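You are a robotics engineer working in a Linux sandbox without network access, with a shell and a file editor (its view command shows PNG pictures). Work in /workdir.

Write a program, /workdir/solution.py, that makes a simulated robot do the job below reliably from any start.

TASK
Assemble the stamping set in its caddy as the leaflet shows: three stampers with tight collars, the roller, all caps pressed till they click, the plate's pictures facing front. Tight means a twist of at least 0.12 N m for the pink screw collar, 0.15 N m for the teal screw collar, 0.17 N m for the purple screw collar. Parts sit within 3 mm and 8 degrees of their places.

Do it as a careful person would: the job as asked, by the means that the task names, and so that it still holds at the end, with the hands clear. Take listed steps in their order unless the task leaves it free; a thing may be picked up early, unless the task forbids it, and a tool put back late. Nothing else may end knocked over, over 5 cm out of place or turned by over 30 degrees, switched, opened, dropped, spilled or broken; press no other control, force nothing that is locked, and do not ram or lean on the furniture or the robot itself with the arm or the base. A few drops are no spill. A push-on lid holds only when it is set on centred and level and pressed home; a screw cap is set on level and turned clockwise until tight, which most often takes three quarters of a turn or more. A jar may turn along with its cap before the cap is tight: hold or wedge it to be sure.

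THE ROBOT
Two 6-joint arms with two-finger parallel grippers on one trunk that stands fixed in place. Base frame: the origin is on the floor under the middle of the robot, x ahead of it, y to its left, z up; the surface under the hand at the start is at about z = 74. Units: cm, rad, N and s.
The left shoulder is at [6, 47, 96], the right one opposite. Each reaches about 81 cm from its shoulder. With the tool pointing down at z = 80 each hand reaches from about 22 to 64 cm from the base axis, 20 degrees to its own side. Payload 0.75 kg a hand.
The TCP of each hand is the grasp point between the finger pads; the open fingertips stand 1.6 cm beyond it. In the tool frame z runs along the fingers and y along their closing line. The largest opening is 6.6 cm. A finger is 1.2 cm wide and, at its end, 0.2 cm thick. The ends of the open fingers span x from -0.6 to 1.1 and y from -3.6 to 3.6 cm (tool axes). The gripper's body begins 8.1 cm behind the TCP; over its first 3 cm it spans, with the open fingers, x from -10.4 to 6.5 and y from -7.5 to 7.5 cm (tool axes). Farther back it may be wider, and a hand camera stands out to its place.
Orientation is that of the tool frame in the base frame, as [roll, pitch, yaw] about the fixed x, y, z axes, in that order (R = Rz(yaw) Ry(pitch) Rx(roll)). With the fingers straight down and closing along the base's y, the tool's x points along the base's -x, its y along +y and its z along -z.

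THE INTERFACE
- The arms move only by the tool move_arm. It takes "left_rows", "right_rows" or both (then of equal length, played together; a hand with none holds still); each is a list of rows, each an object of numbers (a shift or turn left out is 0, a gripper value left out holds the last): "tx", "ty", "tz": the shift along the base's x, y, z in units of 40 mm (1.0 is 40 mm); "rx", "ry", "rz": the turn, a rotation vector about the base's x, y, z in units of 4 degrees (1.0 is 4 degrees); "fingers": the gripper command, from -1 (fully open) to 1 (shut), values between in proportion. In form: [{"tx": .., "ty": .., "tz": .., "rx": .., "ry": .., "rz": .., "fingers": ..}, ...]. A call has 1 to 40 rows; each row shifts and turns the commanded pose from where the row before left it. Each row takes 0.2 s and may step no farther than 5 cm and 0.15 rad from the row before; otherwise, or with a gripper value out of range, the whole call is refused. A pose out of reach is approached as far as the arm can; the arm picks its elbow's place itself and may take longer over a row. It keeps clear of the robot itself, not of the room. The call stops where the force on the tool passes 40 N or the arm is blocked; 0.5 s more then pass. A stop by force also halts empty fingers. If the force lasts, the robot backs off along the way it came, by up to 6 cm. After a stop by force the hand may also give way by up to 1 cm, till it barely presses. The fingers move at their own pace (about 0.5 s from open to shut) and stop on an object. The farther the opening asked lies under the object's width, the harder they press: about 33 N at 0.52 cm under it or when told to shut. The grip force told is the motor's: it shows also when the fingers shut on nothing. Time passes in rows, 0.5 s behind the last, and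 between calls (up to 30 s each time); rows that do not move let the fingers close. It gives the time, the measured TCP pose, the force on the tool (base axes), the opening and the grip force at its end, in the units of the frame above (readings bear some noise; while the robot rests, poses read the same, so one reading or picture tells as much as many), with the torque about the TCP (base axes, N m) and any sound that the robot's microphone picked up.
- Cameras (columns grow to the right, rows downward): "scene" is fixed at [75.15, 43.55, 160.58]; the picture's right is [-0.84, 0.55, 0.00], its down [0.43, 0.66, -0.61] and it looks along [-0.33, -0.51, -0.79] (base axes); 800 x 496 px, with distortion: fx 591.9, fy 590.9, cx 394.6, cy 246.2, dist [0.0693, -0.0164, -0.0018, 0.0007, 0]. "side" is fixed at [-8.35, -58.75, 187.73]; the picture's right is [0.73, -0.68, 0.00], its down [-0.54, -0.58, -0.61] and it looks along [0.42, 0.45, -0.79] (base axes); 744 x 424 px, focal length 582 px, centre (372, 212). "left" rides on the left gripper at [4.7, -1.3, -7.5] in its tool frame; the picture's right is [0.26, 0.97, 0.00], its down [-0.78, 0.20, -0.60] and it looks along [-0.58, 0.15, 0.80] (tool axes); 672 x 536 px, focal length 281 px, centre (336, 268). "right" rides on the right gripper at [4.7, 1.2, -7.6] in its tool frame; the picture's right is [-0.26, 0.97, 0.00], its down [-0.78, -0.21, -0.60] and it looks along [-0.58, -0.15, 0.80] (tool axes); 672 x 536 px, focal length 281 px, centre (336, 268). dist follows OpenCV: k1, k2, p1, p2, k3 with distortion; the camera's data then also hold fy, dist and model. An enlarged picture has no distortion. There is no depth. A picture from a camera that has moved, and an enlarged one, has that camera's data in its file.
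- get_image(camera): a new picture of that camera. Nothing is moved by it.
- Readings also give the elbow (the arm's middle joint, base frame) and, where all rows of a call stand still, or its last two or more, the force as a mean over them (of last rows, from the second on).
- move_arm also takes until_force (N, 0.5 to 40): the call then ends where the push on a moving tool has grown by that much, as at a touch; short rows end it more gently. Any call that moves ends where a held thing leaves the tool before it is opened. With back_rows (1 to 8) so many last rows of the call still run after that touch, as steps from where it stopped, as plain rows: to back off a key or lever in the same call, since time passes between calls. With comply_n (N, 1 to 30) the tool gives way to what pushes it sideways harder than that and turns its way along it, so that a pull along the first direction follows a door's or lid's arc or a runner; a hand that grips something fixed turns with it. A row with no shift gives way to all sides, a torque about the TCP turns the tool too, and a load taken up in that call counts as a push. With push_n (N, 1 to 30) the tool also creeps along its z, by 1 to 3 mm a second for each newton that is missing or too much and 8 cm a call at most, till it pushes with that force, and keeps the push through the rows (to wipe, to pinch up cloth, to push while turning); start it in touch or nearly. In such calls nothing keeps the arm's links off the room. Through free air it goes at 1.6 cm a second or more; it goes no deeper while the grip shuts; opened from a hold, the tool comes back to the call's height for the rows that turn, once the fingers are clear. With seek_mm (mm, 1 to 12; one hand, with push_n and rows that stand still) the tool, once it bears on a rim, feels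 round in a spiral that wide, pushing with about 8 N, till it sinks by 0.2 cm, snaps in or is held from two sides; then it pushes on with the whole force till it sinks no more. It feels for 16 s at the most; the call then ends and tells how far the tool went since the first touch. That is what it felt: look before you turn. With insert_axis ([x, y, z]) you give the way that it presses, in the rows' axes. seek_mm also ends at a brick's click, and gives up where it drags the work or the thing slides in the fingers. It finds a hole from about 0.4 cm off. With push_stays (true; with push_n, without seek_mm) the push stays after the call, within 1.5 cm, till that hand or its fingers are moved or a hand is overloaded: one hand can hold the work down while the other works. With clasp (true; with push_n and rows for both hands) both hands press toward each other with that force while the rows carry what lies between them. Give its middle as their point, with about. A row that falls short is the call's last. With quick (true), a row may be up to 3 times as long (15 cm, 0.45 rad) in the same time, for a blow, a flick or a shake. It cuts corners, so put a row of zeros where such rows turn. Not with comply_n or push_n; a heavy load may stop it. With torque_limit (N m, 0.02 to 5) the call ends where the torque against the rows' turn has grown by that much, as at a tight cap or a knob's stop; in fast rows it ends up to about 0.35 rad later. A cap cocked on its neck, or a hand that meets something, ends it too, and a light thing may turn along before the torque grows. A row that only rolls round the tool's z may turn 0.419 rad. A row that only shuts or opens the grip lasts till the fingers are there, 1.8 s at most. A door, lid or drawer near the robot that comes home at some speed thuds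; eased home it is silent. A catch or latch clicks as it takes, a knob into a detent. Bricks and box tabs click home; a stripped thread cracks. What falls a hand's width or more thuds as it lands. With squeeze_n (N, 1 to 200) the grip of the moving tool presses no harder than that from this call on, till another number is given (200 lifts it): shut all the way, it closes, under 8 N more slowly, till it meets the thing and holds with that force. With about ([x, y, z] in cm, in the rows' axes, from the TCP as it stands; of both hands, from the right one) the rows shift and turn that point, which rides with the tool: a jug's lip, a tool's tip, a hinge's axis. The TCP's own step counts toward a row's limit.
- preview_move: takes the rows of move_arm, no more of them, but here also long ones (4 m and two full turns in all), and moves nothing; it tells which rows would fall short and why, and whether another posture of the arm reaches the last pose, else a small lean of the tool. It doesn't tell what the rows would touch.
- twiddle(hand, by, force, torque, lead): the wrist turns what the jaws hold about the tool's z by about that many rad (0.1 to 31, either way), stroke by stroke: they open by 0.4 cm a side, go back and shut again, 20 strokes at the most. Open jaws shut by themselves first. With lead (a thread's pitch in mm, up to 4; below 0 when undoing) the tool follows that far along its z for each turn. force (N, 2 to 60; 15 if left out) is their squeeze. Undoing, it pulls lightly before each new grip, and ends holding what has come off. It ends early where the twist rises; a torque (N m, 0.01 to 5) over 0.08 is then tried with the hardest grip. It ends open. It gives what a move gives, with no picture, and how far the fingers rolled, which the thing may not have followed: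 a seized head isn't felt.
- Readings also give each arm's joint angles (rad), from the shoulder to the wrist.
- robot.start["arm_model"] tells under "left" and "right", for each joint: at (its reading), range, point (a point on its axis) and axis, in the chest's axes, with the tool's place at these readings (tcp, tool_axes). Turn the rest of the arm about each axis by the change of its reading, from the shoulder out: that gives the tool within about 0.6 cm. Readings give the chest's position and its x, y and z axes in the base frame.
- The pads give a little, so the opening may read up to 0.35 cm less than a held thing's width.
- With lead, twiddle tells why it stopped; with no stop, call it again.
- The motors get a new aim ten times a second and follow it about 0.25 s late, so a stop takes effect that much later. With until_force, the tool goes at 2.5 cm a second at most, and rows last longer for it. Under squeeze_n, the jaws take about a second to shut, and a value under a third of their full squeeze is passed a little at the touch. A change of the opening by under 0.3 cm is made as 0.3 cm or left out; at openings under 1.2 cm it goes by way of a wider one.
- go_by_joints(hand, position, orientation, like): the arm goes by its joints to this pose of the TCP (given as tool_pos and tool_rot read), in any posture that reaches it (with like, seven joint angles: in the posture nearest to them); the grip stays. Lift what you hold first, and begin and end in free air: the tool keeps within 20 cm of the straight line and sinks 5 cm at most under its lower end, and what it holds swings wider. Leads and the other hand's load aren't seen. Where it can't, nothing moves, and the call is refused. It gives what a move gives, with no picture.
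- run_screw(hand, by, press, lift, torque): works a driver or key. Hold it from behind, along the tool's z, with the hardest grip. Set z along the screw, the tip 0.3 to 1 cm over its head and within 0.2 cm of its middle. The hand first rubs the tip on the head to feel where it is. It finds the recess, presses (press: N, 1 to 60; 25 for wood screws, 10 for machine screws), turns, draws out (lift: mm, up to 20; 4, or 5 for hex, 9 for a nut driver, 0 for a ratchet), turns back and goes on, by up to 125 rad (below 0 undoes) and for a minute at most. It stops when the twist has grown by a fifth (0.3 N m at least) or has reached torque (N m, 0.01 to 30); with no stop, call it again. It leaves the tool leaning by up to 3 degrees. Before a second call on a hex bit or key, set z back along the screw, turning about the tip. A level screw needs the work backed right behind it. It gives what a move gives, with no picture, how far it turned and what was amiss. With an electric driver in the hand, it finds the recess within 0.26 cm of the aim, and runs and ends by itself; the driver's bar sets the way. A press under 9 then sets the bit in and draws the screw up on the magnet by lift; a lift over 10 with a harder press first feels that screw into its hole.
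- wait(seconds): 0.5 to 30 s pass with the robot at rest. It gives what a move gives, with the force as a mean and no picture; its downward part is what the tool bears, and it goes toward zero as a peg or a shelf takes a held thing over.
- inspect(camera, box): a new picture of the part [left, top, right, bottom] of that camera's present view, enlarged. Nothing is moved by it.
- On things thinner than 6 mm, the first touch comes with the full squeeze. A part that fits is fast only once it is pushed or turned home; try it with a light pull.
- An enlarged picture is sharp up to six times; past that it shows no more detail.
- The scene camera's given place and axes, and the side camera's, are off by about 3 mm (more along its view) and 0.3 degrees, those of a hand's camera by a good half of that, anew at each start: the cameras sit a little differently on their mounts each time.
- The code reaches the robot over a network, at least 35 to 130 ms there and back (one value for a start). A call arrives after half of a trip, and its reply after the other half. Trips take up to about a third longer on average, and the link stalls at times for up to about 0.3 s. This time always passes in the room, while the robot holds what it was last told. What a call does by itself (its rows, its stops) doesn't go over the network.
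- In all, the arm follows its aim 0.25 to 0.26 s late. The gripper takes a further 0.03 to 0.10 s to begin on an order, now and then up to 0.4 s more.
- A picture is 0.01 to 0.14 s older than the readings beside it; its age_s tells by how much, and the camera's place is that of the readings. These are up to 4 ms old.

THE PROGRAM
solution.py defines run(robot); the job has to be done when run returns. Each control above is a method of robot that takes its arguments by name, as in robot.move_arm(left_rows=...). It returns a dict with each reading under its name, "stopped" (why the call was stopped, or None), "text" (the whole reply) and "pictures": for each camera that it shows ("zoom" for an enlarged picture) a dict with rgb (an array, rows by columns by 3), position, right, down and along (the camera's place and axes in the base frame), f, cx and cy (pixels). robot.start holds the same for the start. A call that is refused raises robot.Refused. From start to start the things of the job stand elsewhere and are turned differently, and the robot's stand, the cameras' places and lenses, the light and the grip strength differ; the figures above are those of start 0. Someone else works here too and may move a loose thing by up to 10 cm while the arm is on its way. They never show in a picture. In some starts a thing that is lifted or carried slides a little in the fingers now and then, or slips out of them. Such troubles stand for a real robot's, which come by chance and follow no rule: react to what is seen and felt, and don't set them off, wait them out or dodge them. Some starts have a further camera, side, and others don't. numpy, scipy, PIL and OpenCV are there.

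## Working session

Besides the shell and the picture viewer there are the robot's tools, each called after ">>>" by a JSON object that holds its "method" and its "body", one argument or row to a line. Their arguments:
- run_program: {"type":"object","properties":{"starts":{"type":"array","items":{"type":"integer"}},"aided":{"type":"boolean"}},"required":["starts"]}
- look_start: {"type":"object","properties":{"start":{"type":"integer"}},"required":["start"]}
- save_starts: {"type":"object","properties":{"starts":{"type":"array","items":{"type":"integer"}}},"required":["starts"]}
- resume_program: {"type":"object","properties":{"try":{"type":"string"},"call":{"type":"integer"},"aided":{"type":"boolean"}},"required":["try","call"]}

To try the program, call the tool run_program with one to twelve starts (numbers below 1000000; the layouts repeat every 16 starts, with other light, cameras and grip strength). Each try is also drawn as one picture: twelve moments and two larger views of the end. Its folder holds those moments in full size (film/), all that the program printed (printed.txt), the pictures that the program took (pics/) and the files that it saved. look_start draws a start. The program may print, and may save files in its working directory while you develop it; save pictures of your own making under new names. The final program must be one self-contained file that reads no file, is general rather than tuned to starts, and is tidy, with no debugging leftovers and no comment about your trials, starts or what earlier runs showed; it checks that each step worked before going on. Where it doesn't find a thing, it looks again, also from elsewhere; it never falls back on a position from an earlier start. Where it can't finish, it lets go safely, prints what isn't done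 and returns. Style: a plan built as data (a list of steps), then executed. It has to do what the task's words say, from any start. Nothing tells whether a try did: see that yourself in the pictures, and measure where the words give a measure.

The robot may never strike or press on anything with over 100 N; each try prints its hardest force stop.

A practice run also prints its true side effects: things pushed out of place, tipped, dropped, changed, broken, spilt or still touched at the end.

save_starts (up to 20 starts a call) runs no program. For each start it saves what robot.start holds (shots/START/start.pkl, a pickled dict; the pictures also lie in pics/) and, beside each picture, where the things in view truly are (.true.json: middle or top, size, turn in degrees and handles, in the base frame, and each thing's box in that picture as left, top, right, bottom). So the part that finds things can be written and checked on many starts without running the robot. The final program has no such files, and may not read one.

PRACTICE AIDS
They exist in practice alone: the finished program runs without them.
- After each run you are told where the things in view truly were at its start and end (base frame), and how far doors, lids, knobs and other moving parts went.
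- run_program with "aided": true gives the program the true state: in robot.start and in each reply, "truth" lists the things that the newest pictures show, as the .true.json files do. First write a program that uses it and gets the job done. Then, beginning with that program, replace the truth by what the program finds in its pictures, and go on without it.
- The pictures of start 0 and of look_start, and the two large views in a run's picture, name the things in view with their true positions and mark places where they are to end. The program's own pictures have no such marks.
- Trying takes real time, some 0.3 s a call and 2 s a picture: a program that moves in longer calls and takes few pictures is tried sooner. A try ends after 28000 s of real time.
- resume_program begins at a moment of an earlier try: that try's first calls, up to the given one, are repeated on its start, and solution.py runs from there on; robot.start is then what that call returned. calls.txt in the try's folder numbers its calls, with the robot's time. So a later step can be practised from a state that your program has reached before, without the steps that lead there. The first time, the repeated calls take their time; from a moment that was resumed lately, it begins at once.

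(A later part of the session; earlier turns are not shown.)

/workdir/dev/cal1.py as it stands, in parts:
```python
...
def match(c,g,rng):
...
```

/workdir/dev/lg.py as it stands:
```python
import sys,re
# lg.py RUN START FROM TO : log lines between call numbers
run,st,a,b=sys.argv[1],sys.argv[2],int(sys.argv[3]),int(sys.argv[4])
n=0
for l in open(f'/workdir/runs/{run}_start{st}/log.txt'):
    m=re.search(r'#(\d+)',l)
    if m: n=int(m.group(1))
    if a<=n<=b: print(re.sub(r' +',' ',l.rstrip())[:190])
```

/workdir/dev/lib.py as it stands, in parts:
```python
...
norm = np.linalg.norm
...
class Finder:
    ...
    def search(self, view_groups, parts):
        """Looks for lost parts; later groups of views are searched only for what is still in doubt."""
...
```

```bash
cd /workdir; python dev/lg.py 034 79 240 470 | grep -v "genexpr\|not registered"| cut -c1-170
```

```text
 #240 locate s0.89 [35.74 27.06 75.48] err [ 0.16 -0.11 0.18] tilt 95/99
 #248 held s0.77 sup0.67 w2.20 foot [ 2.02 -0.02 2.22] err [ 0.2 -0.18 0.16] tilt 94/98
 #250 held s0.81 sup0.75 w2.20 foot [ 2. -0. 2.25] err [ 0.12 -0.11 0.1 ] tilt 93/98
 place seat left tilt 52 az 0 camz -0.8 q [-1.09 0.98 1. 0.97 0.99 -1.72]
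 #255 held s0.30 sup0.62 w2.20 foot [2.01 0.01 2.26] err [ 0. -0.1 0.2] tilt 0/4
 place rest [35.78 25.82 75.58] up [-0.04 1. -0.08] v100.0 left tilt 43 az -89 camz 0.7 q [-0.14 0.53 2.29 -1.45 0.79 -0.57]
 #261 held s0.80 sup0.76 w2.20 foot [1.99 0.01 2.29] err [ 0.13 -0.12 0.1 ] tilt 94/99
 #264 held s0.76 sup0.67 w2.20 foot [1.98 0.02 2.3 ] err [ 0.05 -0.13 0.04] tilt 94/100
 #264 insert from [ 0.09 -0.02 0.46] [ 0.1 -0.1 0.1] true [0.04 0.11 0.42]
 #265 INS teal jelly rest -0.02 F [-4. 1. 4.] | 8 d31,5
 TROUBLE #265 the teal jelly has slid in the fingers
 #286 survey 11s caddy [49.08 -6.73 77.2 ] leaflet [ 68.16 -10.22]
 teal jelly [35.8 26.96 75.31] s0.67 az 92 err [-0.08 -0.21 0.01] tilt 101/99
STEP 5 put pink jelly #286 t415
 grasp right tilt 22 az 74 camz -0.4 q [ 0.97 0.89 1.18 0.16 0.65 -0.45] h1.9 rise 2.2 1 1.1s
 #292 locate s0.88 [40.34 4.33 76.13] err [-0.04 0.06 0.13] tilt 0/0
 grasp right tilt 23 az 75 camz -0.4 q [ 0.97 0.9 1.16 0.16 0.66 -0.47] h1.9 rise 2.2 1 2.3s
 #296 locate s0.88 [40.33 4.31 76.2 ] err [-0.05 0.05 0.2 ] tilt 0/0
 land 2 [0.16 0.1 0.38] trim [ 3. 4. 3. -6. 2. 6.]
 #304 held s0.85 sup0.98 w1.46 foot [ 1.15 -0.02 2.54] err [-0.08 0.05 0.22] tilt 1/0
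 #306 held s0.80 sup0.97 w1.46 foot [ 1.15 -0.01 2.54] err [-0.09 0.06 0.13] tilt 0/0
 place seat right tilt 24 az 53 camz -0.4 q [ 0.91 0.92 0.94 -0.03 0.81 0. ]
 #311 held s0.71 sup0.84 w1.46 foot [ 1.15 -0. 2.53] err [-0.01 -0.06 0.13] tilt 0/1
 #311 stray pink barrel s0.88 sup0.95 moved [0.01 0.02 0.01] err [-0.01 0.04 0.01] tilt 1/0 dyaw 0
 land 4 [ 0.09 0.14 -0.03] trim [ 1. -3. 6. -1. -1. 3.]
 #320 held s0.74 sup0.94 w1.46 foot [1.16 0.01 2.52] err [-0.09 0.02 0.18] tilt 0/1
 #320 stray pink barrel s0.77 sup0.91 moved [0.01 0.02 0.02] err [-0.01 0.05 0.02] tilt 1/0 dyaw 0
 #327 held s0.72 sup0.93 w1.46 foot [1.17 0.01 2.51] err [-0.04 0.02 0.12] tilt 0/1
 #327 stray pink barrel s0.75 sup0.88 moved [0.01 0.03 0.01] err [-0.01 0.05 0.01] tilt 1/0 dyaw 0
 #327 insert from [0.01 0.03 1.17] [0. 0.2 0.1] true [0.05 0.01 1.05]
 #329 INS pink jelly seat 0.12 F [3. 4. 4.] | -5 d-12,-6 | 22 d10,9
 #334 measure_seated pink jelly s0.70 sup0.94 moved [0.02 0.03 0.02] err [-0.03 0.03 0.07] tilt 0/0
 => truth [46.6, 3.3, 81.2] tilt 0 yaw -33.0 off seat [ 0.05 0.01 -0.05]
STEP 4 put teal jelly #334 t497
 grasp left tilt 41 az -89 camz -0.6 q [-0.19 0.51 2.28 -1.42 0.74 2.51] h1.9 rise 3.3 1 0.1s
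 #344 locate s0.92 [35.88 27.1 75.44] err [ 0.01 -0.07 0.14] tilt 99/99
 grasp left tilt 47 az -88 camz 0.7 q [-0.11 0.57 2.29 -1.51 0.85 -0.46] h1.9 rise 3.3 1 0.1s
 grasp left tilt 47 az -88 camz 0.7 q [-0.11 0.57 2.29 -1.51 0.85 -0.46] h1.9 rise 3.3 1 0.2s
 #350 locate s0.62 [35.74 26.74 75.36] err [-0.14 -0.43 0.06] tilt 93/99
 grasp left tilt 40 az 92 camz 0.6 q [-0.84 0.79 1.6 0.38 1.38 0.38] h1.9 rise 3.1 1 0.2s
 #356 locate s0.62 [35.86 26.56 75.32] err [-0.02 -0.61 0.02] tilt 92/99
 grasp left tilt 40 az 94 camz 0.6 q [-0.83 0.8 1.58 0.36 1.4 0.37] h1.9 rise 3.1 1 0.2s
 #360 locate s0.58 [35.68 26.51 75.14] err [-0.19 -0.66 -0.16] tilt 174/99
 grasp left tilt 27 az -57 camz 0.4 q [-0.44 0.39 2.41 -1.89 0.29 -1.05] h1.6 rise 3.3 66 12.8s
 #367 locate s0.98 [35.89 26.98 75.64] err [ 0.01 -0.18 0.34] tilt 94/99
 grasp left tilt 49 az -89 camz 0.8 q [-0.09 0.58 2.28 -1.51 0.89 -0.45] h1.6 rise 3.1 66 0.3s
 #373 locate s0.60 [35.77 26.73 75.36] err [-0.11 -0.44 0.06] tilt 92/99
 TROUBLE #373 the teal jelly looks different each time
 #392 survey 6s caddy [49.08 -6.73 77.2 ] leaflet [ 68.16 -10.22]
 teal jelly [35.8 26.96 75.3 ] s0.66 az 91 err [-0.08 -0.21 0. ] tilt 101/99
STEP 4 put teal jelly #392 t576
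 grasp left tilt 41 az -89 camz -0.6 q [-0.18 0.51 2.27 -1.4 0.75 2.52] h1.9 rise 3.3 1 0.1s
 #398 locate s0.90 [35.9 27.09 75.46] err [ 0.03 -0.08 0.16] tilt 99/99
 grasp left tilt 47 az -89 camz 0.7 q [-0.11 0.57 2.27 -1.48 0.85 -0.5 ] h1.9 rise 3.3 1 0.2s
 grasp left tilt 47 az -89 camz 0.7 q [-0.11 0.57 2.27 -1.48 0.85 -0.5 ] h1.9 rise 3.3 1 0.2s
 #404 locate s0.63 [35.75 26.71 75.33] err [-0.12 -0.46 0.03] tilt 93/99
 grasp left tilt 40 az 92 camz 0.6 q [-0.84 0.8 1.59 0.38 1.39 0.4 ] h1.9 rise 3.1 1 0.1s
 #410 locate s0.67 [35.91 26.99 75.08] err [ 0.03 -0.18 -0.22] tilt 96/99
 grasp left tilt 43 az -88 camz 0.7 q [-0.14 0.54 2.29 -1.48 0.79 -0.53] h1.6 rise 3.1 1 0.1s
 #416 locate s0.80 [35.94 27.09 75.39] err [ 0.06 -0.08 0.09] tilt 97/99
 grasp left tilt 44 az -88 camz 0.7 q [-0.13 0.55 2.28 -1.47 0.81 -0.52] h1.9 rise 3.2 1 0.1s
 #422 locate s0.90 [35.99 27.07 75.46] err [ 0.11 -0.1 0.16] tilt 95/99
 #428 down [0.25 0. 0.17] [-0.14 0.53 2.27 -1.43 0.77 -0.57] F [-0.3 0.5 3.7]
 #430 held s0.91 sup0.97 w2.20 foot [ 1.93 -0.01 2.17] err [ 0.12 -0.16 0.13] tilt 94/99
 #432 held s0.80 sup0.73 w2.20 foot [1.91 0.01 2.19] err [ 0.09 -0.16 0.1 ] tilt 94/99
 place seat left tilt 52 az -0 camz -0.8 q [-1.09 0.98 1.01 0.98 0.98 -1.73]
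 #437 held s0.24 sup0.52 w2.20 foot [1.91 0.01 2.19] err [ 0.01 -0.11 0.26] tilt 0/4
 place rest [36.02 25.82 75.56] up [-0.02 1. -0.08] v100.0 left tilt 43 az -88 camz 0.7 q [-0.14 0.53 2.28 -1.46 0.78 -0.54]
 #443 held s0.73 sup0.64 w2.20 foot [1.93 0.02 2.2 ] err [ 0.03 -0.14 0.19] tilt 95/96
 land 1 [0.16 0.03 0.26] trim [ 0. -0. -0. -0. 0. 0.]
 #446 held s0.72 sup0.62 w2.20 foot [1.93 0.02 2.21] err [ 0.07 -0.08 0.17] tilt 95/96
 #446 insert from [0.15 0.02 0.71] [ 0.1 -0. -0. ] true [0.09 0.1 0.54]
 #447 INS teal jelly rest 0.07 F [-5. 0. 3.] | 17 d24,-6
 TROUBLE #447 the teal jelly has slid in the fingers
 #468 survey 7s caddy [49.08 -6.73 77.2 ] leaflet [ 68.16 -10.22]
 teal jelly [36.04 26.92 75.3 ] s0.68 az 91 err [-0.04 -0.25 0. ] tilt 100/99
STEP 4 put teal jelly #468 t677
 grasp left tilt 48 az -90 camz 0.7 q [-0.11 0.58 2.26 -1.48 0.87 -0.48] h1.6 rise 3.3 1 0.1s
```

```bash
cd /workdir; cat > dev/hd.py <<'E'
import glob,re,sys,numpy as np
# held measurements with a low score or a large error
for f in sorted(g for p in sys.argv[1:] for g in glob.glob(f'/workdir/runs/{p}_start*/log.txt')):
    part=None; best=0
    for l in open(f):
        m=re.match(r'STEP \d+ \w+ (.*) #',l)
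        if m: part=m.group(1)
        if 'locate' in l: best=0
        m=re.search(r'#(\d+) held s(\S+) sup(\S+) w(\S+).*?(slide \S+)? +err \[(.*)\] tilt (\d+)/(\d+)',l)
        if m:
            s,sup=float(m.group(2)),float(m.group(3)); e=np.linalg.norm([float(x) for x in m.group(6).split()]); best=max(best,s); dt=abs(int(m.group(7))-int(m.group(8)))
            if s<.5*best or e>.55 or dt>8 or m.group(5): print(f.split('/')[-2],m.group(1),part,'s',s,'best',best,'sup',sup,'w',m.group(4),m.group(5) or '','err %.2f'%e,'tilt',m.group(7),m.group(8))
E
python dev/hd.py 034 | cut -c5-
```

```text
start64 134 teal barrel s 0.84 best 0.84 sup 0.84 w 3.25 slide 0.3 err 0.29 tilt 0 1
start64 138 teal barrel s 0.83 best 0.84 sup 0.78 w 3.25 slide 0.3 err 0.28 tilt 0 1
start64 146 teal barrel s 0.8 best 0.85 sup 0.82 w 3.25 slide 0.3 err 0.21 tilt 0 0
start64 150 teal barrel s 0.83 best 0.85 sup 0.8 w 3.25 slide 0.3 err 0.26 tilt 0 1
start64 155 teal barrel s 0.87 best 0.87 sup 0.86 w 3.25 slide 0.3 err 0.19 tilt 0 1
start64 162 teal barrel s 0.78 best 0.87 sup 0.81 w 3.25 slide 0.3 err 0.21 tilt 0 1
start66 301 purple jelly s 0.34 best 0.83 sup 0.85 w 2.97  err 0.19 tilt 0 0
start68 363 purple jelly s 0.78 best 0.88 sup 0.92 w 2.98 slide 0.4 err 0.09 tilt 0 0
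start68 1199 teal cap s 0.9 best 0.97 sup 0.87 w 3.55 slide 0.5 err 0.05 tilt 1 3
start68 1208 teal cap s 0.83 best 0.97 sup 0.71 w 3.55 slide 0.5 err 0.08 tilt 0 4
start68 1217 teal cap s 0.84 best 0.97 sup 0.73 w 3.55 slide 0.5 err 0.15 tilt 0 3
start68 1226 teal cap s 0.84 best 0.97 sup 0.74 w 3.55 slide 0.5 err 0.10 tilt 0 3
start70 1515 roll s 0.21 best 0.83 sup 0.72 w 3.51  err 0.19 tilt 0 1
start70 1569 roll s 0.36 best 0.82 sup 0.93 w 3.46  err 0.14 tilt 0 1
start70 1623 roll s 0.18 best 0.81 sup 0.68 w 3.51  err 0.20 tilt 0 1
start73 291 teal barrel s 0.72 best 0.72 sup 0.6 w 3.22 slide 0.4 err 0.16 tilt 0 1
start73 296 teal barrel s 0.72 best 0.72 sup 0.65 w 3.22 slide 0.4 err 0.12 tilt 1 1
start73 303 teal barrel s 0.68 best 0.72 sup 0.54 w 3.22 slide 0.4 err 0.15 tilt 0 1
start73 375 purple jelly s 0.82 best 0.82 sup 0.89 w 2.98 slide 0.4 err 0.17 tilt 2 3
start73 384 purple jelly s 0.86 best 0.86 sup 0.93 w 2.98 slide 0.4 err 0.20 tilt 0 0
start73 393 purple jelly s 0.87 best 0.87 sup 0.95 w 2.98 slide 0.5 err 0.18 tilt 0 0
start73 690 teal collar s 0.8 best 0.94 sup 0.93 w 3.89 slide 0.3 err 0.15 tilt 3 2
start75 77 teal barrel s 0.46 best 0.46 sup 0.3 w 3.33  err 0.59 tilt 83 88
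start75 79 teal barrel s 0.65 best 0.65 sup 0.47 w 3.33  err 0.65 tilt 84 88
start75 84 teal barrel s 0.65 best 0.65 sup 0.48 w 3.33  err 0.58 tilt 86 91
start75 1598 roll s 0.4 best 0.91 sup 0.92 w 3.50  err 0.10 tilt 0 1
start75 1652 roll s 0.44 best 0.92 sup 0.94 w 3.40  err 0.13 tilt 1 2
start76 91 teal barrel s 0.0 best 0.82 sup 0.0 w 3.02  err 0.21 tilt 87 86
start76 378 purple jelly s 0.73 best 0.88 sup 0.87 w 2.98 slide 0.5 err 0.19 tilt 0 1
start76 945 pink collar s 0.92 best 0.92 sup 0.88 w 3.13 slide 0.4 err 0.18 tilt 3 4
start76 954 pink collar s 0.96 best 0.96 sup 0.97 w 3.13 slide 0.4 err 0.20 tilt 0 1
start76 961 pink collar s 0.96 best 0.96 sup 0.98 w 3.13 slide 0.4 err 0.16 tilt 0 1
start76 965 pink collar s 0.92 best 0.96 sup 0.88 w 3.13 slide 0.4 err 0.11 tilt 1 2
start76 970 pink collar s 0.91 best 0.96 sup 0.89 w 3.13 slide 0.4 err 0.17 tilt 1 0
start76 979 pink collar s 0.94 best 0.96 sup 0.92 w 3.13 slide 0.4 err 0.20 tilt 0 1
start76 988 pink collar s 0.93 best 0.96 sup 0.9 w 3.13 slide 0.4 err 0.19 tilt 0 1
start76 997 pink collar s 0.94 best 0.96 sup 0.91 w 3.13 slide 0.4 err 0.13 tilt 0 1
start76 1001 pink collar s 0.92 best 0.96 sup 0.87 w 3.13 slide 0.4 err 0.13 tilt 1 2
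start76 1006 pink collar s 0.9 best 0.96 sup 0.89 w 3.13 slide 0.4 err 0.18 tilt 1 0
start76 1015 pink collar s 0.91 best 0.96 sup 0.88 w 3.13 slide 0.3 err 0.13 tilt 2 3
start76 1024 pink collar s 0.91 best 0.96 sup 0.88 w 3.13 slide 0.3 err 0.15 tilt 1 1
start76 1028 pink collar s 0.9 best 0.96 sup 0.83 w 3.13 slide 0.3 err 0.08 tilt 1 1
start76 1033 pink collar s 0.89 best 0.96 sup 0.82 w 3.13 slide 0.3 err 0.14 tilt 1 0
start76 1042 pink collar s 0.9 best 0.96 sup 0.84 w 3.13 slide 0.3 err 0.18 tilt 0 1
start76 1051 pink collar s 0.9 best 0.96 sup 0.83 w 3.13 slide 0.3 err 0.19 tilt 0 1
start76 1060 pink collar s 0.89 best 0.96 sup 0.81 w 3.13 slide 0.3 err 0.17 tilt 0 2
start76 1064 pink collar s 0.9 best 0.96 sup 0.83 w 3.13 slide 0.3 err 0.07 tilt 1 2
start76 1069 pink collar s 0.91 best 0.96 sup 0.84 w 3.13 slide 0.3 err 0.13 tilt 0 2
start76 1078 pink collar s 0.9 best 0.96 sup 0.82 w 3.13 slide 0.3 err 0.10 tilt 0 2
start76 1087 pink collar s 0.96 best 0.96 sup 0.97 w 3.12 slide 0.5 err 0.16 tilt 16 15
start76 1096 pink collar s 0.94 best 0.96 sup 0.95 w 3.12 slide 0.5 err 0.21 tilt 1 1
start76 1100 pink collar s 0.95 best 0.96 sup 0.97 w 3.13 slide 0.5 err 0.13 tilt 6 4
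start76 1106 pink collar s 0.96 best 0.96 sup 0.97 w 3.13 slide 0.5 err 0.21 tilt 27 26
start76 1109 pink collar s 0.94 best 0.96 sup 0.93 w 3.13 slide 0.5 err 0.22 tilt 27 26
start76 1826 roll s 0.89 best 0.89 sup 0.99 w 3.50 slide 0.6 err 0.20 tilt 1 0
start76 1831 roll s 0.36 best 0.89 sup 0.83 w 3.50 slide 0.6 err 0.19 tilt 0 1
start76 1837 roll s 0.85 best 0.89 sup 1.0 w 3.50 slide 0.6 err 0.22 tilt 0 1
start76 1840 roll s 0.83 best 0.89 sup 1.0 w 3.50 slide 0.6 err 0.17 tilt 0 0
start77 1241 roll s 0.31 best 0.9 sup 0.79 w 3.45  err 0.13 tilt 0 1
start79 86 teal barrel s 0.72 best 0.72 sup 0.72 w 3.25 slide 0.3 err 0.15 tilt 2 3
start79 89 teal barrel s 0.77 best 0.77 sup 0.76 w 3.25 slide 0.3 err 0.16 tilt 0 1
start79 255 teal jelly s 0.3 best 0.81 sup 0.62 w 2.20  err 0.22 tilt 0 4
start79 437 teal jelly s 0.24 best 0.91 sup 0.52 w 2.20  err 0.28 tilt 0 4
start79 536 teal jelly s 0.28 best 0.91 sup 0.59 w 2.20  err 0.38 tilt 1 2
start79 592 teal jelly s 0.35 best 0.79 sup 0.63 w 2.20  err 0.25 tilt 0 5
```

```bash
cd /workdir && wc -l src/*.py && cat build.py && ls dev runs | head -150
```

```text
    99 src/10_geometry.py
   129 src/20_arm.py
   287 src/30_view.py
   177 src/35_caddy.py
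   181 src/40_parts.py
   126 src/45_scene.py
   330 src/46_find.py
   235 src/50_hand.py
   243 src/55_planner.py
   271 src/60_rig.py
   529 src/70_work.py
  2607 total
import glob,sys
parts=[open(f).read() for f in sorted(glob.glob('/workdir/src/[0-9]*.py'))]
body=''.join(parts).rstrip()+'\n'
open('/workdir/dev/lib.py','w').write(body)
if len(sys.argv)>1:
    extra='' if sys.argv[1]=='final' else '\n\nCFG=dict(%s)\n'%(sys.argv[2] if len(sys.argv)>2 else '')+open(f'/workdir/dev/{sys.argv[1]}.py').read()
    open('/workdir/solution.py','w').write(body+extra)
dev:
an1.py
an2.py
an3.py
an4.py
an5.py
an6.py
an7.py
an8.py
an9.py
base.py
c1.py
c2.py
cad.py
cal1.py
cal2.py
cal3.py
dv.py
e1.py
ed.py
exp.py
exp_body.py
far.py
gm.py
hd.py
hs.py
ins.py
jd.py
je.py
lg.py
lib.py
m1.py
m10.py
m2.py
m3.py
m4.py
m5.py
m6.py
m7.py
m8.py
m9.py
pc.py
pf.py
pk.py
pl.py
pm.py
po.py
pr.py
prof.py
pz.py
rec.py
rig.py
rl.py
sg.py
shp.py
shp2.py
slides.py
st.py
sv.py
sv2.py
t1.py
t2.py
t3.py
t4.py
t5.py
t6.py
t7.py
t8.py
tmp_v.py
tz.py
u1.py
u2.py
u3.py
u4.py
u5.py
u6.py
ud.py
util.py
v1.py
v2.py
w1.py
w2.py
w3.py
w4.py
w5.py
x1.py
x2.py

runs:
002_start0
003_start0
004_start0
005_start0
006_start1
007_start10
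007_start11
007_start15
007_start6
008_start1
009_start1
010_start1
011_start1
012_start1
013_start4
014_start1
015_start1
016_start1
017_start1
018_start1
019_start1
020_start16
020_start21
020_start25
020_start26
020_start28
020_start31
021_start1
022_start1
023_start12
023_start2
024_start32
024_start35
024_start36
024_start37
024_start38
024_start39
024_start40
024_start41
024_start42
024_start43
024_start45
024_start46
025_start35
025_start38
025_start39
026_start35
026_start36
026_start41
026_start42
026_start43
026_start46
027_start48
027_start49
027_start50
027_start51
027_start52
027_start53
027_start54
027_start55
027_start56
```

```bash
cd /workdir && cat src/70_work.py
```

```text
# ---------------------------------------------------------------- the plan

@dataclass(frozen=True)
class Step:
    """What to do with a part of a unit; within a stage, the units may go in any order.

    The part's foot is to be at the seat, in the caddy's frame; it first meets its base (or the caddy)
    higher by entry. Twist is the least that counts as tight, in N m.
    """
    stage: int
    unit: str
    action: str
    part: str
    base: str = None
    seat: tuple = (0, 0, 0)
    entry: float = 0.0
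    twist: float = 0.0

    def __str__(self):
        return f"{self.action.replace('_', ' ')} the {self.part}"


STAMPERS = {'purple': 0.17, 'teal': 0.15, 'pink': 0.12}
THREAD_PITCH, THREAD_LENGTH = 0.2, 0.55
PLAN = [
    *(Step(1, colour, 'put', f'{colour} barrel', None, (*SOCKETS[colour], -1.6), 1.6) for colour in STAMPERS),
    *(Step(2, colour, 'put', f'{colour} jelly', f'{colour} barrel', (*SOCKETS[colour], 2.8), 0.8) for colour in STAMPERS),
    *(step for colour, twist in STAMPERS.items() for step in (
        Step(3, colour, 'put', f'{colour} collar', f'{colour} barrel', (*SOCKETS[colour], 2.8 + THREAD_LENGTH), 0.85),
        Step(3, colour, 'tighten', f'{colour} collar', f'{colour} barrel', (*SOCKETS[colour], 2.8), twist=twist))),
    *(step for colour in STAMPERS for step in (
        Step(4, colour, 'put', f'{colour} cap', f'{colour} collar', (*SOCKETS[colour], 4.08), 0.9),
        Step(4, colour, 'press', f'{colour} cap', f'{colour} collar', (*SOCKETS[colour], 3.91)))),
    Step(5, 'roller', 'put', 'handle', None, (*SOCKETS['yellow'], -2.0), 2.0),
    Step(6, 'roller', 'put', 'roll', 'handle', (*SOCKETS['yellow'], 3.9), 5.7),
    Step(6, 'roller', 'put', 'end cap', 'handle', (*SOCKETS['yellow'], 9.0), 0.6),
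    Step(6, 'roller', 'press', 'end cap', 'handle', (*SOCKETS['yellow'], 8.9)),
    Step(7, 'plate', 'put', 'plate', None, (*SLOT_MIDDLE, -SLOT_DEPTH), SLOT_DEPTH),
    Step(7, 'plate', 'push_home', 'plate', None, (*SLOT_MIDDLE, -SLOT_DEPTH)),
]
MOST_TRIES, FAR_AWAY, MOST_SLIDE = 6, 70.0, 0.7
SQUEEZES = {'jelly': 15, 'cap': 20, 'roll': 20}
PRESSING_FORCES = (8, 14, 19, 24, 28, 32)
# The height over its seat from which a part that is let go settles by itself.
SETTLES_FROM = {'jelly': 0.5, 'collar': 0.65, 'cap': 0.42, 'roll': 1.0, 'plate': 0.45}
# The plate is guided home between fingers this far apart, once it is this deep in its slot.
GUIDING_GAP, GUIDED_FROM = 0.6, 0.25
# Where to aim, try by try: beyond the seat as the hand's camera sees it, to its left, and a barrel's spin.
AIMS = ((0, 0, 0), (-0.1, 0, 0), (0.14, 0, 0), (0, 0.14, 0.1), (0, -0.14, -0.1), (-0.22, 0, 0), (0.28, 0, 0))


# ---------------------------------------------------------------- the work

class Assembler(Rig):
    """Carries out the steps."""

    def __init__(self, robot):
        super().__init__(robot)
        self.done, self.tries = set(), Counter()
        self.turned, self.fast = {}, set()

    def stack(self, spot, but=None):
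        return tuple(part for part in self.scene.standing([but]) if part.placed and norm((part.middle - spot)[:2]) < 2)

    def seat_of(self, step):
        return self.scene.caddy @ shift(step.seat)

    def seats_for(self, step):
        """The ways to set a part in. Far away, the plate is set in a little, leaning toward the robot, and slides home."""
        seat = self.seat_of(step)
        seats = [Place(seat, step.entry, self.stack(seat[:3, 3]), is_seat=True)]
        if step.part == 'plate':
            seats += [Place(leaning_in_slot(seat, lean, depth), depth, value=3 * (SLOT_DEPTH - depth), is_seat=True)
                      for lean, depth in ((2.5, 1.45), (4.5, 1.25), (2, 0.9), (5.5, 0.9), (9, 0.7))]
        return seats

    def sits(self, step):
        """Whether a part, as last seen, is in its seat. One that was screwed or clicked on is not taken off again."""
        part, seat = self.scene.parts[step.part], self.seat_of(step)
        if part in self.fast or self.turned.get(part, 0) > np.pi:
            return part.shape.alike(seat, part.pose)
        off = part.middle - part.shape.middle_at(seat)
        return norm(off[:2]) < (0.6 if step.base else 0.45) and abs(off[2]) < 0.3 and angle_between(part.pose[:3, 2], Z) < rad(8)

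    @staticmethod
    def grips(hand, grip):
        return -0.5 - abs(grip.skew) < hand.opening - grip.width < 0.35 + 4 * abs(grip.skew) and hand.opening > 0.04

    def check_grip(self, hand, grip):
        if not self.grips(hand, grip):
            raise Trouble(f'the fingers are {hand.opening:.1f} cm apart and do not hold the part')

    @staticmethod
    def check_hold(hand, place):
        if place.is_seat and (hand.slide > MOST_SLIDE or hand.hold_in_doubt):
            raise Trouble(f'the {hand.part.name} has slid in the fingers')

    def let_go(self, hand, grip, rise):
        hand.relax()
        hand.set_fingers(opening_for(grip))
        hand.part = None
        hand.rise(rise)

    def approach(self, route):
        """Brings a hand over a loose part and measures it from there; gives the grasp."""
        part = route.part
        for _ in range(5):
            grasp = route.choose_grasp()
            hand, seen = grasp.hand, part.pose
            self.travel(hand, lookout(grasp.tool, grasp.rise + 2))
            hand.set_fingers(opening_for(grasp.grip))
            self.locate(hand, part)
            if not part.shape.alike(seen, part.pose):
                continue
            grasp = route.choose_grasp()
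            if grasp.hand is not hand or norm(twist_to(hand.pose, grasp.tool)[3:]) > 0.5:
                continue
            seen = part.pose
            hand.set_fingers(opening_for(grasp.grip))
            hand.land(shift(grasp.rise * Z) @ grasp.tool, tolerance=0.12, tries=2)
            self.locate(hand, part)
            if part.shape.alike(seen, part.pose):
                return replace(grasp, tool=part.shape.carry_along(grasp.tool, seen, part.pose))
            hand.rise(2.0)
        raise Trouble(f'the {part.name} looks different each time')

    def pick(self, part, grasp, origin):
        """Takes up a part and measures how it sits in the fingers. A jelly is not to be held by its flange."""
        hand, grip = grasp.hand, grasp.grip
        for higher in (0.0, 0.3, 0.6):
            if higher:
                hand.set_fingers(opening_for(grip))
            self.come_down(hand, shift(higher * part.pose[:3, 2]) @ grasp.tool, grasp.rise)
            hand.set_fingers(0.0, SQUEEZES.get(part.shape.kind, FULL_SQUEEZE))
            if part.shape.kind != 'jelly' or not 0.02 < hand.opening - grip.width < 0.4:
                break
        self.check_grip(hand, grip)
        hold = inv(hand.pose) @ part.pose
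        hand.part, hand.hold = part, shift(-(hold @ np.r_[0, grip.aside, grip.height, 1])[1] * Y) @ hold
        hand.bumped, part.tumbled = False, False
        self.fast.discard(part)
        self.turned.pop(part, None)
        self.measure_held(hand, self.look(hand), grounded=True)
        hand.glide(shift((origin.entry + 2.0) * Z) @ hand.pose, 0.6)
        self.check_grip(hand, grip)
        self.measure_held(hand, self.look(hand))

    @staticmethod
    def come_down(hand, tool, rise):
        """Brings the open fingers down round a part."""
        hand.land(shift(rise * Z) @ tool, tolerance=0.12, tries=2)
        hand.glide(shift(0.5 * Z) @ tool, 0.6)
        miss = apply(hand.pose, PAD[None])[0] - apply(tool, PAD[None])[0] - 0.5 * Z
        if miss[2] > 0.6:
            raise Trouble('the fingers have met something on the way down')
        hand.glide(shift(-miss) @ tool, 0.3)

    def stray(self, view, part, height):
        """How far a placed part's axis is off at this height; where the caddy shows, small readings are noise."""
        sighting = self.finder.fit_standing(view, part, part.pose)
        on_axis = np.r_[part.pose[:2, 3], height]
        off = (apply(sighting.pose @ inv(part.pose), on_axis[None])[0] - on_axis) * [1, 1, 0]
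        return off * (sighting.support > 0.45) * (ramp(norm(off), 0.2, 0.45) if view.registered else 1.0)

    def line_up(self, hand, place, aim, base):
        """Holds the part just over its place, as the hand's camera sees both; gives the goal, or None if it is not reached."""
        for attempt in range(6):
            view = self.look(hand)
            self.measure_held(hand, view)
            self.check_hold(hand, place)
            goal = shift(self.stray(view, base, aim[2, 3])) @ aim if base else aim
            over = shift((place.entry + 0.45) * Z) @ goal
            error = twist_to(over, hand.part.pose)
            loosely = 1 + 0.3 * attempt if place.entry else 5
            if attempt and norm(error[:2]) < 0.06 * loosely and abs(error[2]) < 0.2 * loosely and norm(error[3:]) < 0.03 * loosely:
                return goal
            if attempt < 5:
                hand.land(over @ inv(hand.hold), hand.hold[:3, 3], tolerance=0.05 if place.entry else 0.3)
        return goal if norm(error[:2]) < 0.4 or not place.entry else None

    @staticmethod
    def lower(hand, goal, height, twist):
        """Lowers the held part in one smooth move, turning it clockwise; gives the height over its goal that it comes to."""
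        top = (hand.pose_at(hand.intent) @ hand.hold)[2, 3] - goal[2, 3]
        heights, angles = np.linspace((top, 0), (height, twist), 7)[1:].T
        hand.follow(hand.joints_for(shift(heights[:, None] * Z) @ goal @ turn(Z, -angles) @ inv(hand.hold)), 0.3, 0.04)
        return (hand.pose @ hand.hold)[2, 3] - goal[2, 3]

    def room_to_turn(self, hand, pose):
        """How far the hand can turn the part that it holds clockwise from this pose."""
        angles, axis = rad(np.arange(5, 91, 5)), pose[:3, 3]
        tools = shift(axis) @ turn(Z, -angles) @ shift(-axis) @ pose @ inv(hand.hold)
        costs = station_cost(self.scene, hand, tools, hand.opening + FINGER_ROOM, 3.0, self.stack(axis), hand.part)
        return max(angles[np.isfinite(np.cumsum(costs))], default=0.0)

    def insert(self, hand, place, goal):
        """Lowers the held part a little way in and, while it follows, on to its goal; gives its height over that.

        A collar is turned meanwhile, which lets it slip over the jelly. Once a part is in, the hand yields to its guide.
        """
        twist = 0.4 * self.room_to_turn(hand, goal) if place.is_seat and hand.part.shape.kind == 'collar' else 0.0
        most_lag = 0.35
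        for height in (*np.arange(place.entry - 0.55, 0.2, -0.8), -0.1):
            reached = self.lower(hand, goal, height, twist)
            if reached - height > most_lag:
                break
            goal = shift(((hand.pose @ hand.hold)[:3, 3] - goal[:3, 3]) * [1, 1, 0]) @ goal @ turn(Z, -twist)
            most_lag, twist = 0.5, 0.7 * twist
        return reached

    def guide_home(self, hand, step):
        """Lets the plate slide down its slot between the barely opened fingers, which stand it upright."""
        hand.relax()
        hand.set_fingers(GUIDING_GAP)
        seat, start = self.seat_of(step), hand.pose
        across = apply(inv(seat) @ start, PAD[None])[0, 0]
        for sway in (0.15, -0.1, 0.0):
            hand.glide(shift((sway - across) * seat[:3, 0]) @ start, 0.2)

    def set_down(self, route, step, grasp, places):
        """Sets the held part in the best of these places, aiming a little differently each time that it is held up."""
        hand, part = grasp.hand, route.part
        for beyond, left, spin in AIMS:
            self.check_grip(hand, grasp.grip)
            place, goal = route.choose_place(hand, grasp.grip, places)
            if place is None:
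                place, goal = places[-1], grasp.tool @ hand.hold
                lowest = apply(np.array([place.pose, goal]), part.shape.points)[..., 2].min(1)
                goal = shift((lowest[0] - lowest[1]) * Z) @ goal
            self.check_hold(hand, place)
            tool = goal @ inv(hand.hold)
            self.travel(hand, shift((place.entry + 2.0) * Z) @ tool)
            ahead = unit((tool[:3, :3] @ (PAD - hand.model.mount[:3, 3])) * [1, 1, 0])
            aim = nudge(goal, np.r_[beyond * ahead + left * np.cross(Z, ahead), spin * Z * (part.shape.kind == 'barrel')])
            goal = self.line_up(hand, place, aim, self.scene.parts.get(step.base) if place.is_seat else None)
            if goal is not None:
                self.caddy_touched |= place.is_seat
                height = self.insert(hand, place, goal)
                if place.is_seat and part.shape.kind == 'plate' and place.entry - height > GUIDED_FROM:
                    self.guide_home(hand, step)
                    return place
                if height < SETTLES_FROM.get(part.shape.kind, 0.3) or not place.entry:
                    return place
                hand.bumped = True
                hand.relax()
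                hand.glide(shift((place.entry + 1.5 - height) * Z) @ hand.pose, 0.6)
            self.measure_held(hand, self.look(hand))
        raise Trouble(f'the {part.name} does not go in')

    def deliver(self, route, step, grasp, origin):
        """Sets the held part in its seat, or down for another grasp; if that fails, back where it came from."""
        hand, part = grasp.hand, route.part
        places = [place for place in route.places if not place.is_seat or abs(grasp.grip.skew) < MOST_SKEW]
        try:
            place = self.set_down(route, step, grasp, places + [origin])
        except Trouble:
            if self.grips(hand, grasp.grip):
                hand.rise(2.0)
                self.set_down(route, step, grasp, [origin])
            raise
        part.pose, part.placed = hand.pose @ hand.hold, place.is_seat
        if place.is_seat and part.shape.kind == 'collar':
            self.start_thread(hand, part)
        self.let_go(hand, grasp.grip, route.rise(place, grasp.grip))

    def put(self, step):
        part = self.scene.parts[step.part]
        if part.placed:
            return
        if part.pose is None:
            raise Trouble(f'the {part.name} is not to be seen')
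        route = Route(self.scene, self.hands, part, self.seats_for(step))
        for _ in range(7):
            grasp, heard = self.approach(route), len(self.link.sounds)
            if self.sits(step):
                return self.count_as_placed(step)
            origin = route.origin()
            self.pick(part, grasp, origin)
            part.expect_at(self.seat_of(step))
            self.deliver(route, step, grasp, origin)
            if part.placed:
                if part.shape.kind == 'cap' and self.clicked(heard):
                    self.fast.add(part)
                return self.count_as_placed(step) if part.shape.kind == 'plate' else self.check_seated(grasp.hand, step)
        raise Trouble(f'the {part.name} could not be brought to its place')

    def clicked(self, since):
        return any('snap' in sound for sound in self.link.sounds[since:])

    def count_as_placed(self, step):
        part = self.scene.parts[step.part]
        part.pose, part.placed = make_pose(self.seat_of(step)[:3, 3], set_upright(part.pose)), True

    def inspect(self, step):
        """Takes a view of a seat from the front."""
        top = self.seat_of(step)[:3, 3] + SHAPES[step.part].height * Z
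        hand, tool = choose_press(self.scene, self.hands, top + 2 * Z, self.stack(top), facing=1.5)
        self.travel(hand, lookout(tool, 3.0))
        hand.set_fingers(FULL_OPENING)
        return self.look(hand)

    def measure_seated(self, view, step):
        """Measures a part that should stand in its seat; tells whether it shows there."""
        part = self.scene.parts[step.part]
        self.count_as_placed(step)
        sighting = self.finder.fit_berthed(view, part, part.pose)
        if sighting.support > 0.45:
            part.pose = sighting.pose
        return max(sighting.score, sighting.support) >= LEAST_SCORE

    def check_seated(self, hand, step):
        """Looks whether a part stands in its seat and, if it does not seem to, once more from the front."""
        part = self.scene.parts[step.part]
        self.count_as_placed(step)
        hand.glide(hand.pose_at(hand.intent) @ shift(-1.0 * Z))
        if not (self.measure_seated(self.look(hand), step) and self.sits(step)):
            self.count_as_placed(step)
            if not self.measure_seated(self.inspect(step), step):
                raise Trouble(f'the {part.name} does not show in its place')
            if not self.sits(step):
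                self.undo(part)
                raise Trouble(f'the {part.name} does not sit right')
        self.count_as_placed(step)

    def turn_about(self, hand, start, axis, angles):
        """Turns the hand clockwise from its start pose about the vertical through the axis, following the thread."""
        screwing = shift(axis - THREAD_PITCH * angles[:, None] / (2 * np.pi) * Z) @ turn(Z, -angles) @ shift(-axis)
        hand.follow(hand.joints_for(screwing @ start), 2.0, 0.1, push=2)

    def start_thread(self, hand, collar):
        """Gives a collar that has just been set on its first turn, as far as the hand has room."""
        self.turned[collar] = min(self.room_to_turn(hand, collar.pose), rad(45))
        self.turn_about(hand, hand.pose, collar.pose[:3, 3], np.linspace(0, self.turned[collar], 10)[1:])

    @staticmethod
    def resistance(hand):
        """The twist, in N m, that works against a clockwise turn."""
        return -hand.reading('moment') @ hand.pose[:3, 2]

    def stroke(self, hand, collar, axis, sweep, target):
        """Turns a gripped collar by up to the sweep, the slower the nearer the thread's end; tells whether it is tight."""
        start, angle, firm = hand.pose, 0.0, 0.0
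        while angle < sweep - 0.01:
            turns = self.turned[collar] / (2 * np.pi)
            step = min(rad(3 if firm else 45 if turns < 2.2 else 15 if turns < 2.8 else 7.5), sweep - angle)
            self.turn_about(hand, start, axis, np.linspace(angle, angle + step, 7)[1:])
            angle, self.turned[collar] = angle + step, self.turned[collar] + step
            resistance = self.resistance(hand)
            if resistance > target + (0.0 if firm else 0.15):
                return True
            firm = firm + step if resistance > 0.11 else 0.0
            if firm > rad(35) and resistance > 0.7 * target:
                return True
        return False

    def tighten(self, step):
        collar = self.scene.parts[step.part]
        if collar in self.fast:
            return
        self.turned.setdefault(collar, 0.0)
        grip, stack = Grip(0.7, 2 * collar.shape.radius), self.stack(collar.middle)
        axis = self.seat_of(step)[:3, 3]
        hand, first, sweep = choose_stroke(self.scene, self.hands, axis + (grip.height + 0.2) * Z, opening_for(grip), stack)
        self.travel(hand, lookout(first, 4.5))
        hand.set_fingers(opening_for(grip))
        self.look(hand)
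        hand.land(shift(2.5 * Z) @ first, tolerance=0.12, tries=2)
        centring = self.stray(self.look(hand), collar, axis[2])
        axis, first = axis + centring, shift(centring - 0.2 * Z) @ first
        for count in itertools.count():
            left = max(THREAD_LENGTH - THREAD_PITCH * self.turned[collar] / (2 * np.pi), 0)
            tool = shift(left * Z) @ first
            if count:
                back = shift(axis) @ turn(Z, np.linspace(-sweep, 0, 13)[1:]) @ shift(-axis) @ tool
                hand.follow(hand.joints_for(back))
            else:
                hand.glide(tool, 0.6)
            hand.restate()
            clockwise = np.r_[np.cross(-Z, tool[:3, 3] - axis), -Z] * rad(5)
            hand.land(tool, tolerance=0.15, tries=2, onward=clockwise)
            hand.set_fingers(0.0)
            self.check_grip(hand, grip)
            self.caddy_touched = True
            tight = self.stroke(hand, collar, axis, sweep, 2 * step.twist + 0.05)
            hand.relax()
            hand.set_fingers(opening_for(grip))
            collar.pose = make_pose(axis + left * Z, collar.pose[:3, :3])
            if tight:
                self.fast.add(collar)
                break
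            if self.turned[collar] > 5 * 2 * np.pi:
                raise Trouble(f'the {collar.name} does not come tight')
        hand.rise(3.0)
        self.check_seated(hand, step)

    def push_down(self, spot, point, forces, facing=0.0):
        """Pushes on a spot with this point of the shut fingers, harder and harder; gives the hand and whether it clicked."""
        hand, tool = choose_press(self.scene, self.hands, spot, self.stack(spot), point, facing)
        heard = len(self.link.sounds)
        self.travel(hand, lookout(tool, 4.0))
        hand.set_fingers(0.0)
        self.look(hand)
        hand.land(shift(0.6 * Z) @ tool, point, tolerance=0.1, tries=3)
        self.caddy_touched = True
        hand.glide(shift(-0.15 * Z) @ tool, 0.3)
        for force in forces:
            if not self.clicked(heard):
                hand.follow([hand.intent], 0.5, push=force)
        hand.follow([hand.intent], 0.8)
        hand.rise(2.5)
        hand.set_fingers(FULL_OPENING)
        return hand, self.clicked(heard)

    def press(self, step):
        cap = self.scene.parts[step.part]
        if cap in self.fast:
            return
        top = apply(cap.pose, cap.shape.height * Z[None])[0]
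        hand, clicked = self.push_down(top, FINGERTIP, PRESSING_FORCES)
        if clicked:
            self.fast.add(cap)
        self.check_seated(hand, step)
        if not clicked:
            raise Trouble(f'the {cap.name} did not click')

    def push_home(self, step):
        """Measures the plate with the fixed cameras; while it is wedged in its slot, pushes its higher corner down."""
        plate, ends = self.scene.parts[step.part], np.array([-Y, Y])
        for force in (3, 6, 10, None):
            views, seat = sum(self.overview(), []), self.seat_of(step)
            sighting = max((self.finder.fit_wedged(view, plate, seat) for view in self.finder.best_views(views, plate.shape, seat)),
                           key=lambda s: s.score)
            plate.pose = sighting.pose
            heights = apply(plate.pose, 3 * ends)[:, 2] - seat[2, 3]
            if sighting.score < LEAST_SCORE or angle_between(plate.pose[:3, 2], Z) > rad(18):
                break
            if heights.max() < 0.3:
                return self.count_as_placed(step)
            if force:
                self.push_down(apply(plate.pose, 2.2 * ends + plate.shape.height * Z)[heights.argmax()], FINGER_END, [force], 0.5)
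        self.undo(plate)
        raise Trouble('the plate does not go home')

    def undo(self, part):
        """Counts a part as loose again, and the steps with it and those that build on it as open."""
        first, part.tumbled = next(step for step in PLAN if step.part == part.name), True
        for step in PLAN[PLAN.index(first):]:
            if step.unit == first.unit:
                self.done.discard(step)
                self.scene.parts[step.part].placed = False

    def back_off(self):
        """Opens the fingers and takes the hands clear."""
        for hand in self.hands:
            if hand.parked:
                continue
            if hand.part:
                hand.part.pose, hand.part.tumbled = hand.pose @ hand.hold, True
                hand.part = None
            hand.relax()
            hand.set_fingers(min(hand.opening + FINGER_ROOM, FULL_OPENING))
            hand.rise(5.0)
            self.park(hand)

    def review(self):
        """Finds the loose parts anew. A placed part that does not show counts as loose only if it is found elsewhere."""
        groups, missing = self.overview(), {}
        for name in dict.fromkeys(step.unit for step in PLAN):
            parts = [self.scene.parts[step.part] for step in PLAN if step.unit == name and step.action == 'put']
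            for part in reversed([part for part in parts if part.placed]):
                if self.finder.judge(sum(groups, []), part) > 0.3:
                    break
                missing[part], part.placed = part.pose, False
                part.expect_at(part.pose)
        self.survey(groups)
        strays = [part for part, pose in missing.items() if part.score > FAIR_SCORE and not part.shape.alike(pose, part.pose)]
        for part, pose in missing.items():
            if part not in strays:
                part.pose, part.placed = pose, True
        for part in strays:
            self.undo(part)

    def next_step(self):
        """The open step to take now: one that has failed waits for the others, and parts far away are fetched first."""
        def urgency(step):
            part = self.scene.parts[step.part]
            far = part.pose is not None and min(norm(part.middle - hand.model.shoulder) for hand in self.hands) > FAR_AWAY
            return step.stage, self.tries[step], step.action == 'put', not far

        firsts = {}
        for step in PLAN:
            if step not in self.done:
                firsts.setdefault(step.unit, step)
        return min((step for step in firsts.values() if self.tries[step] < MOST_TRIES), key=urgency, default=None)

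    def assemble(self):
        self.prepare()
        while step := self.next_step():
            self.tries[step] += 1
            try:
                getattr(self, step.action)(step)
                self.done.add(step)
                if self.next_step():
                    continue
            except SETBACKS as trouble:
                print(f'{step}: {trouble}')
            for recovery in (self.back_off, self.review):
                insist(recovery)


def insist(action):
    """Tries an action up to three times."""
    for _ in range(2):
        try:
            return action()
        except SETBACKS as trouble:
            print(trouble)
    return action()


def run(robot):
    assembler = Assembler(robot)
    try:
        assembler.assemble()
    except SETBACKS as trouble:
        print(f'giving up: {trouble}')
    for step in PLAN:
        if step not in assembler.done:
            print(f'not done: {step}')
```

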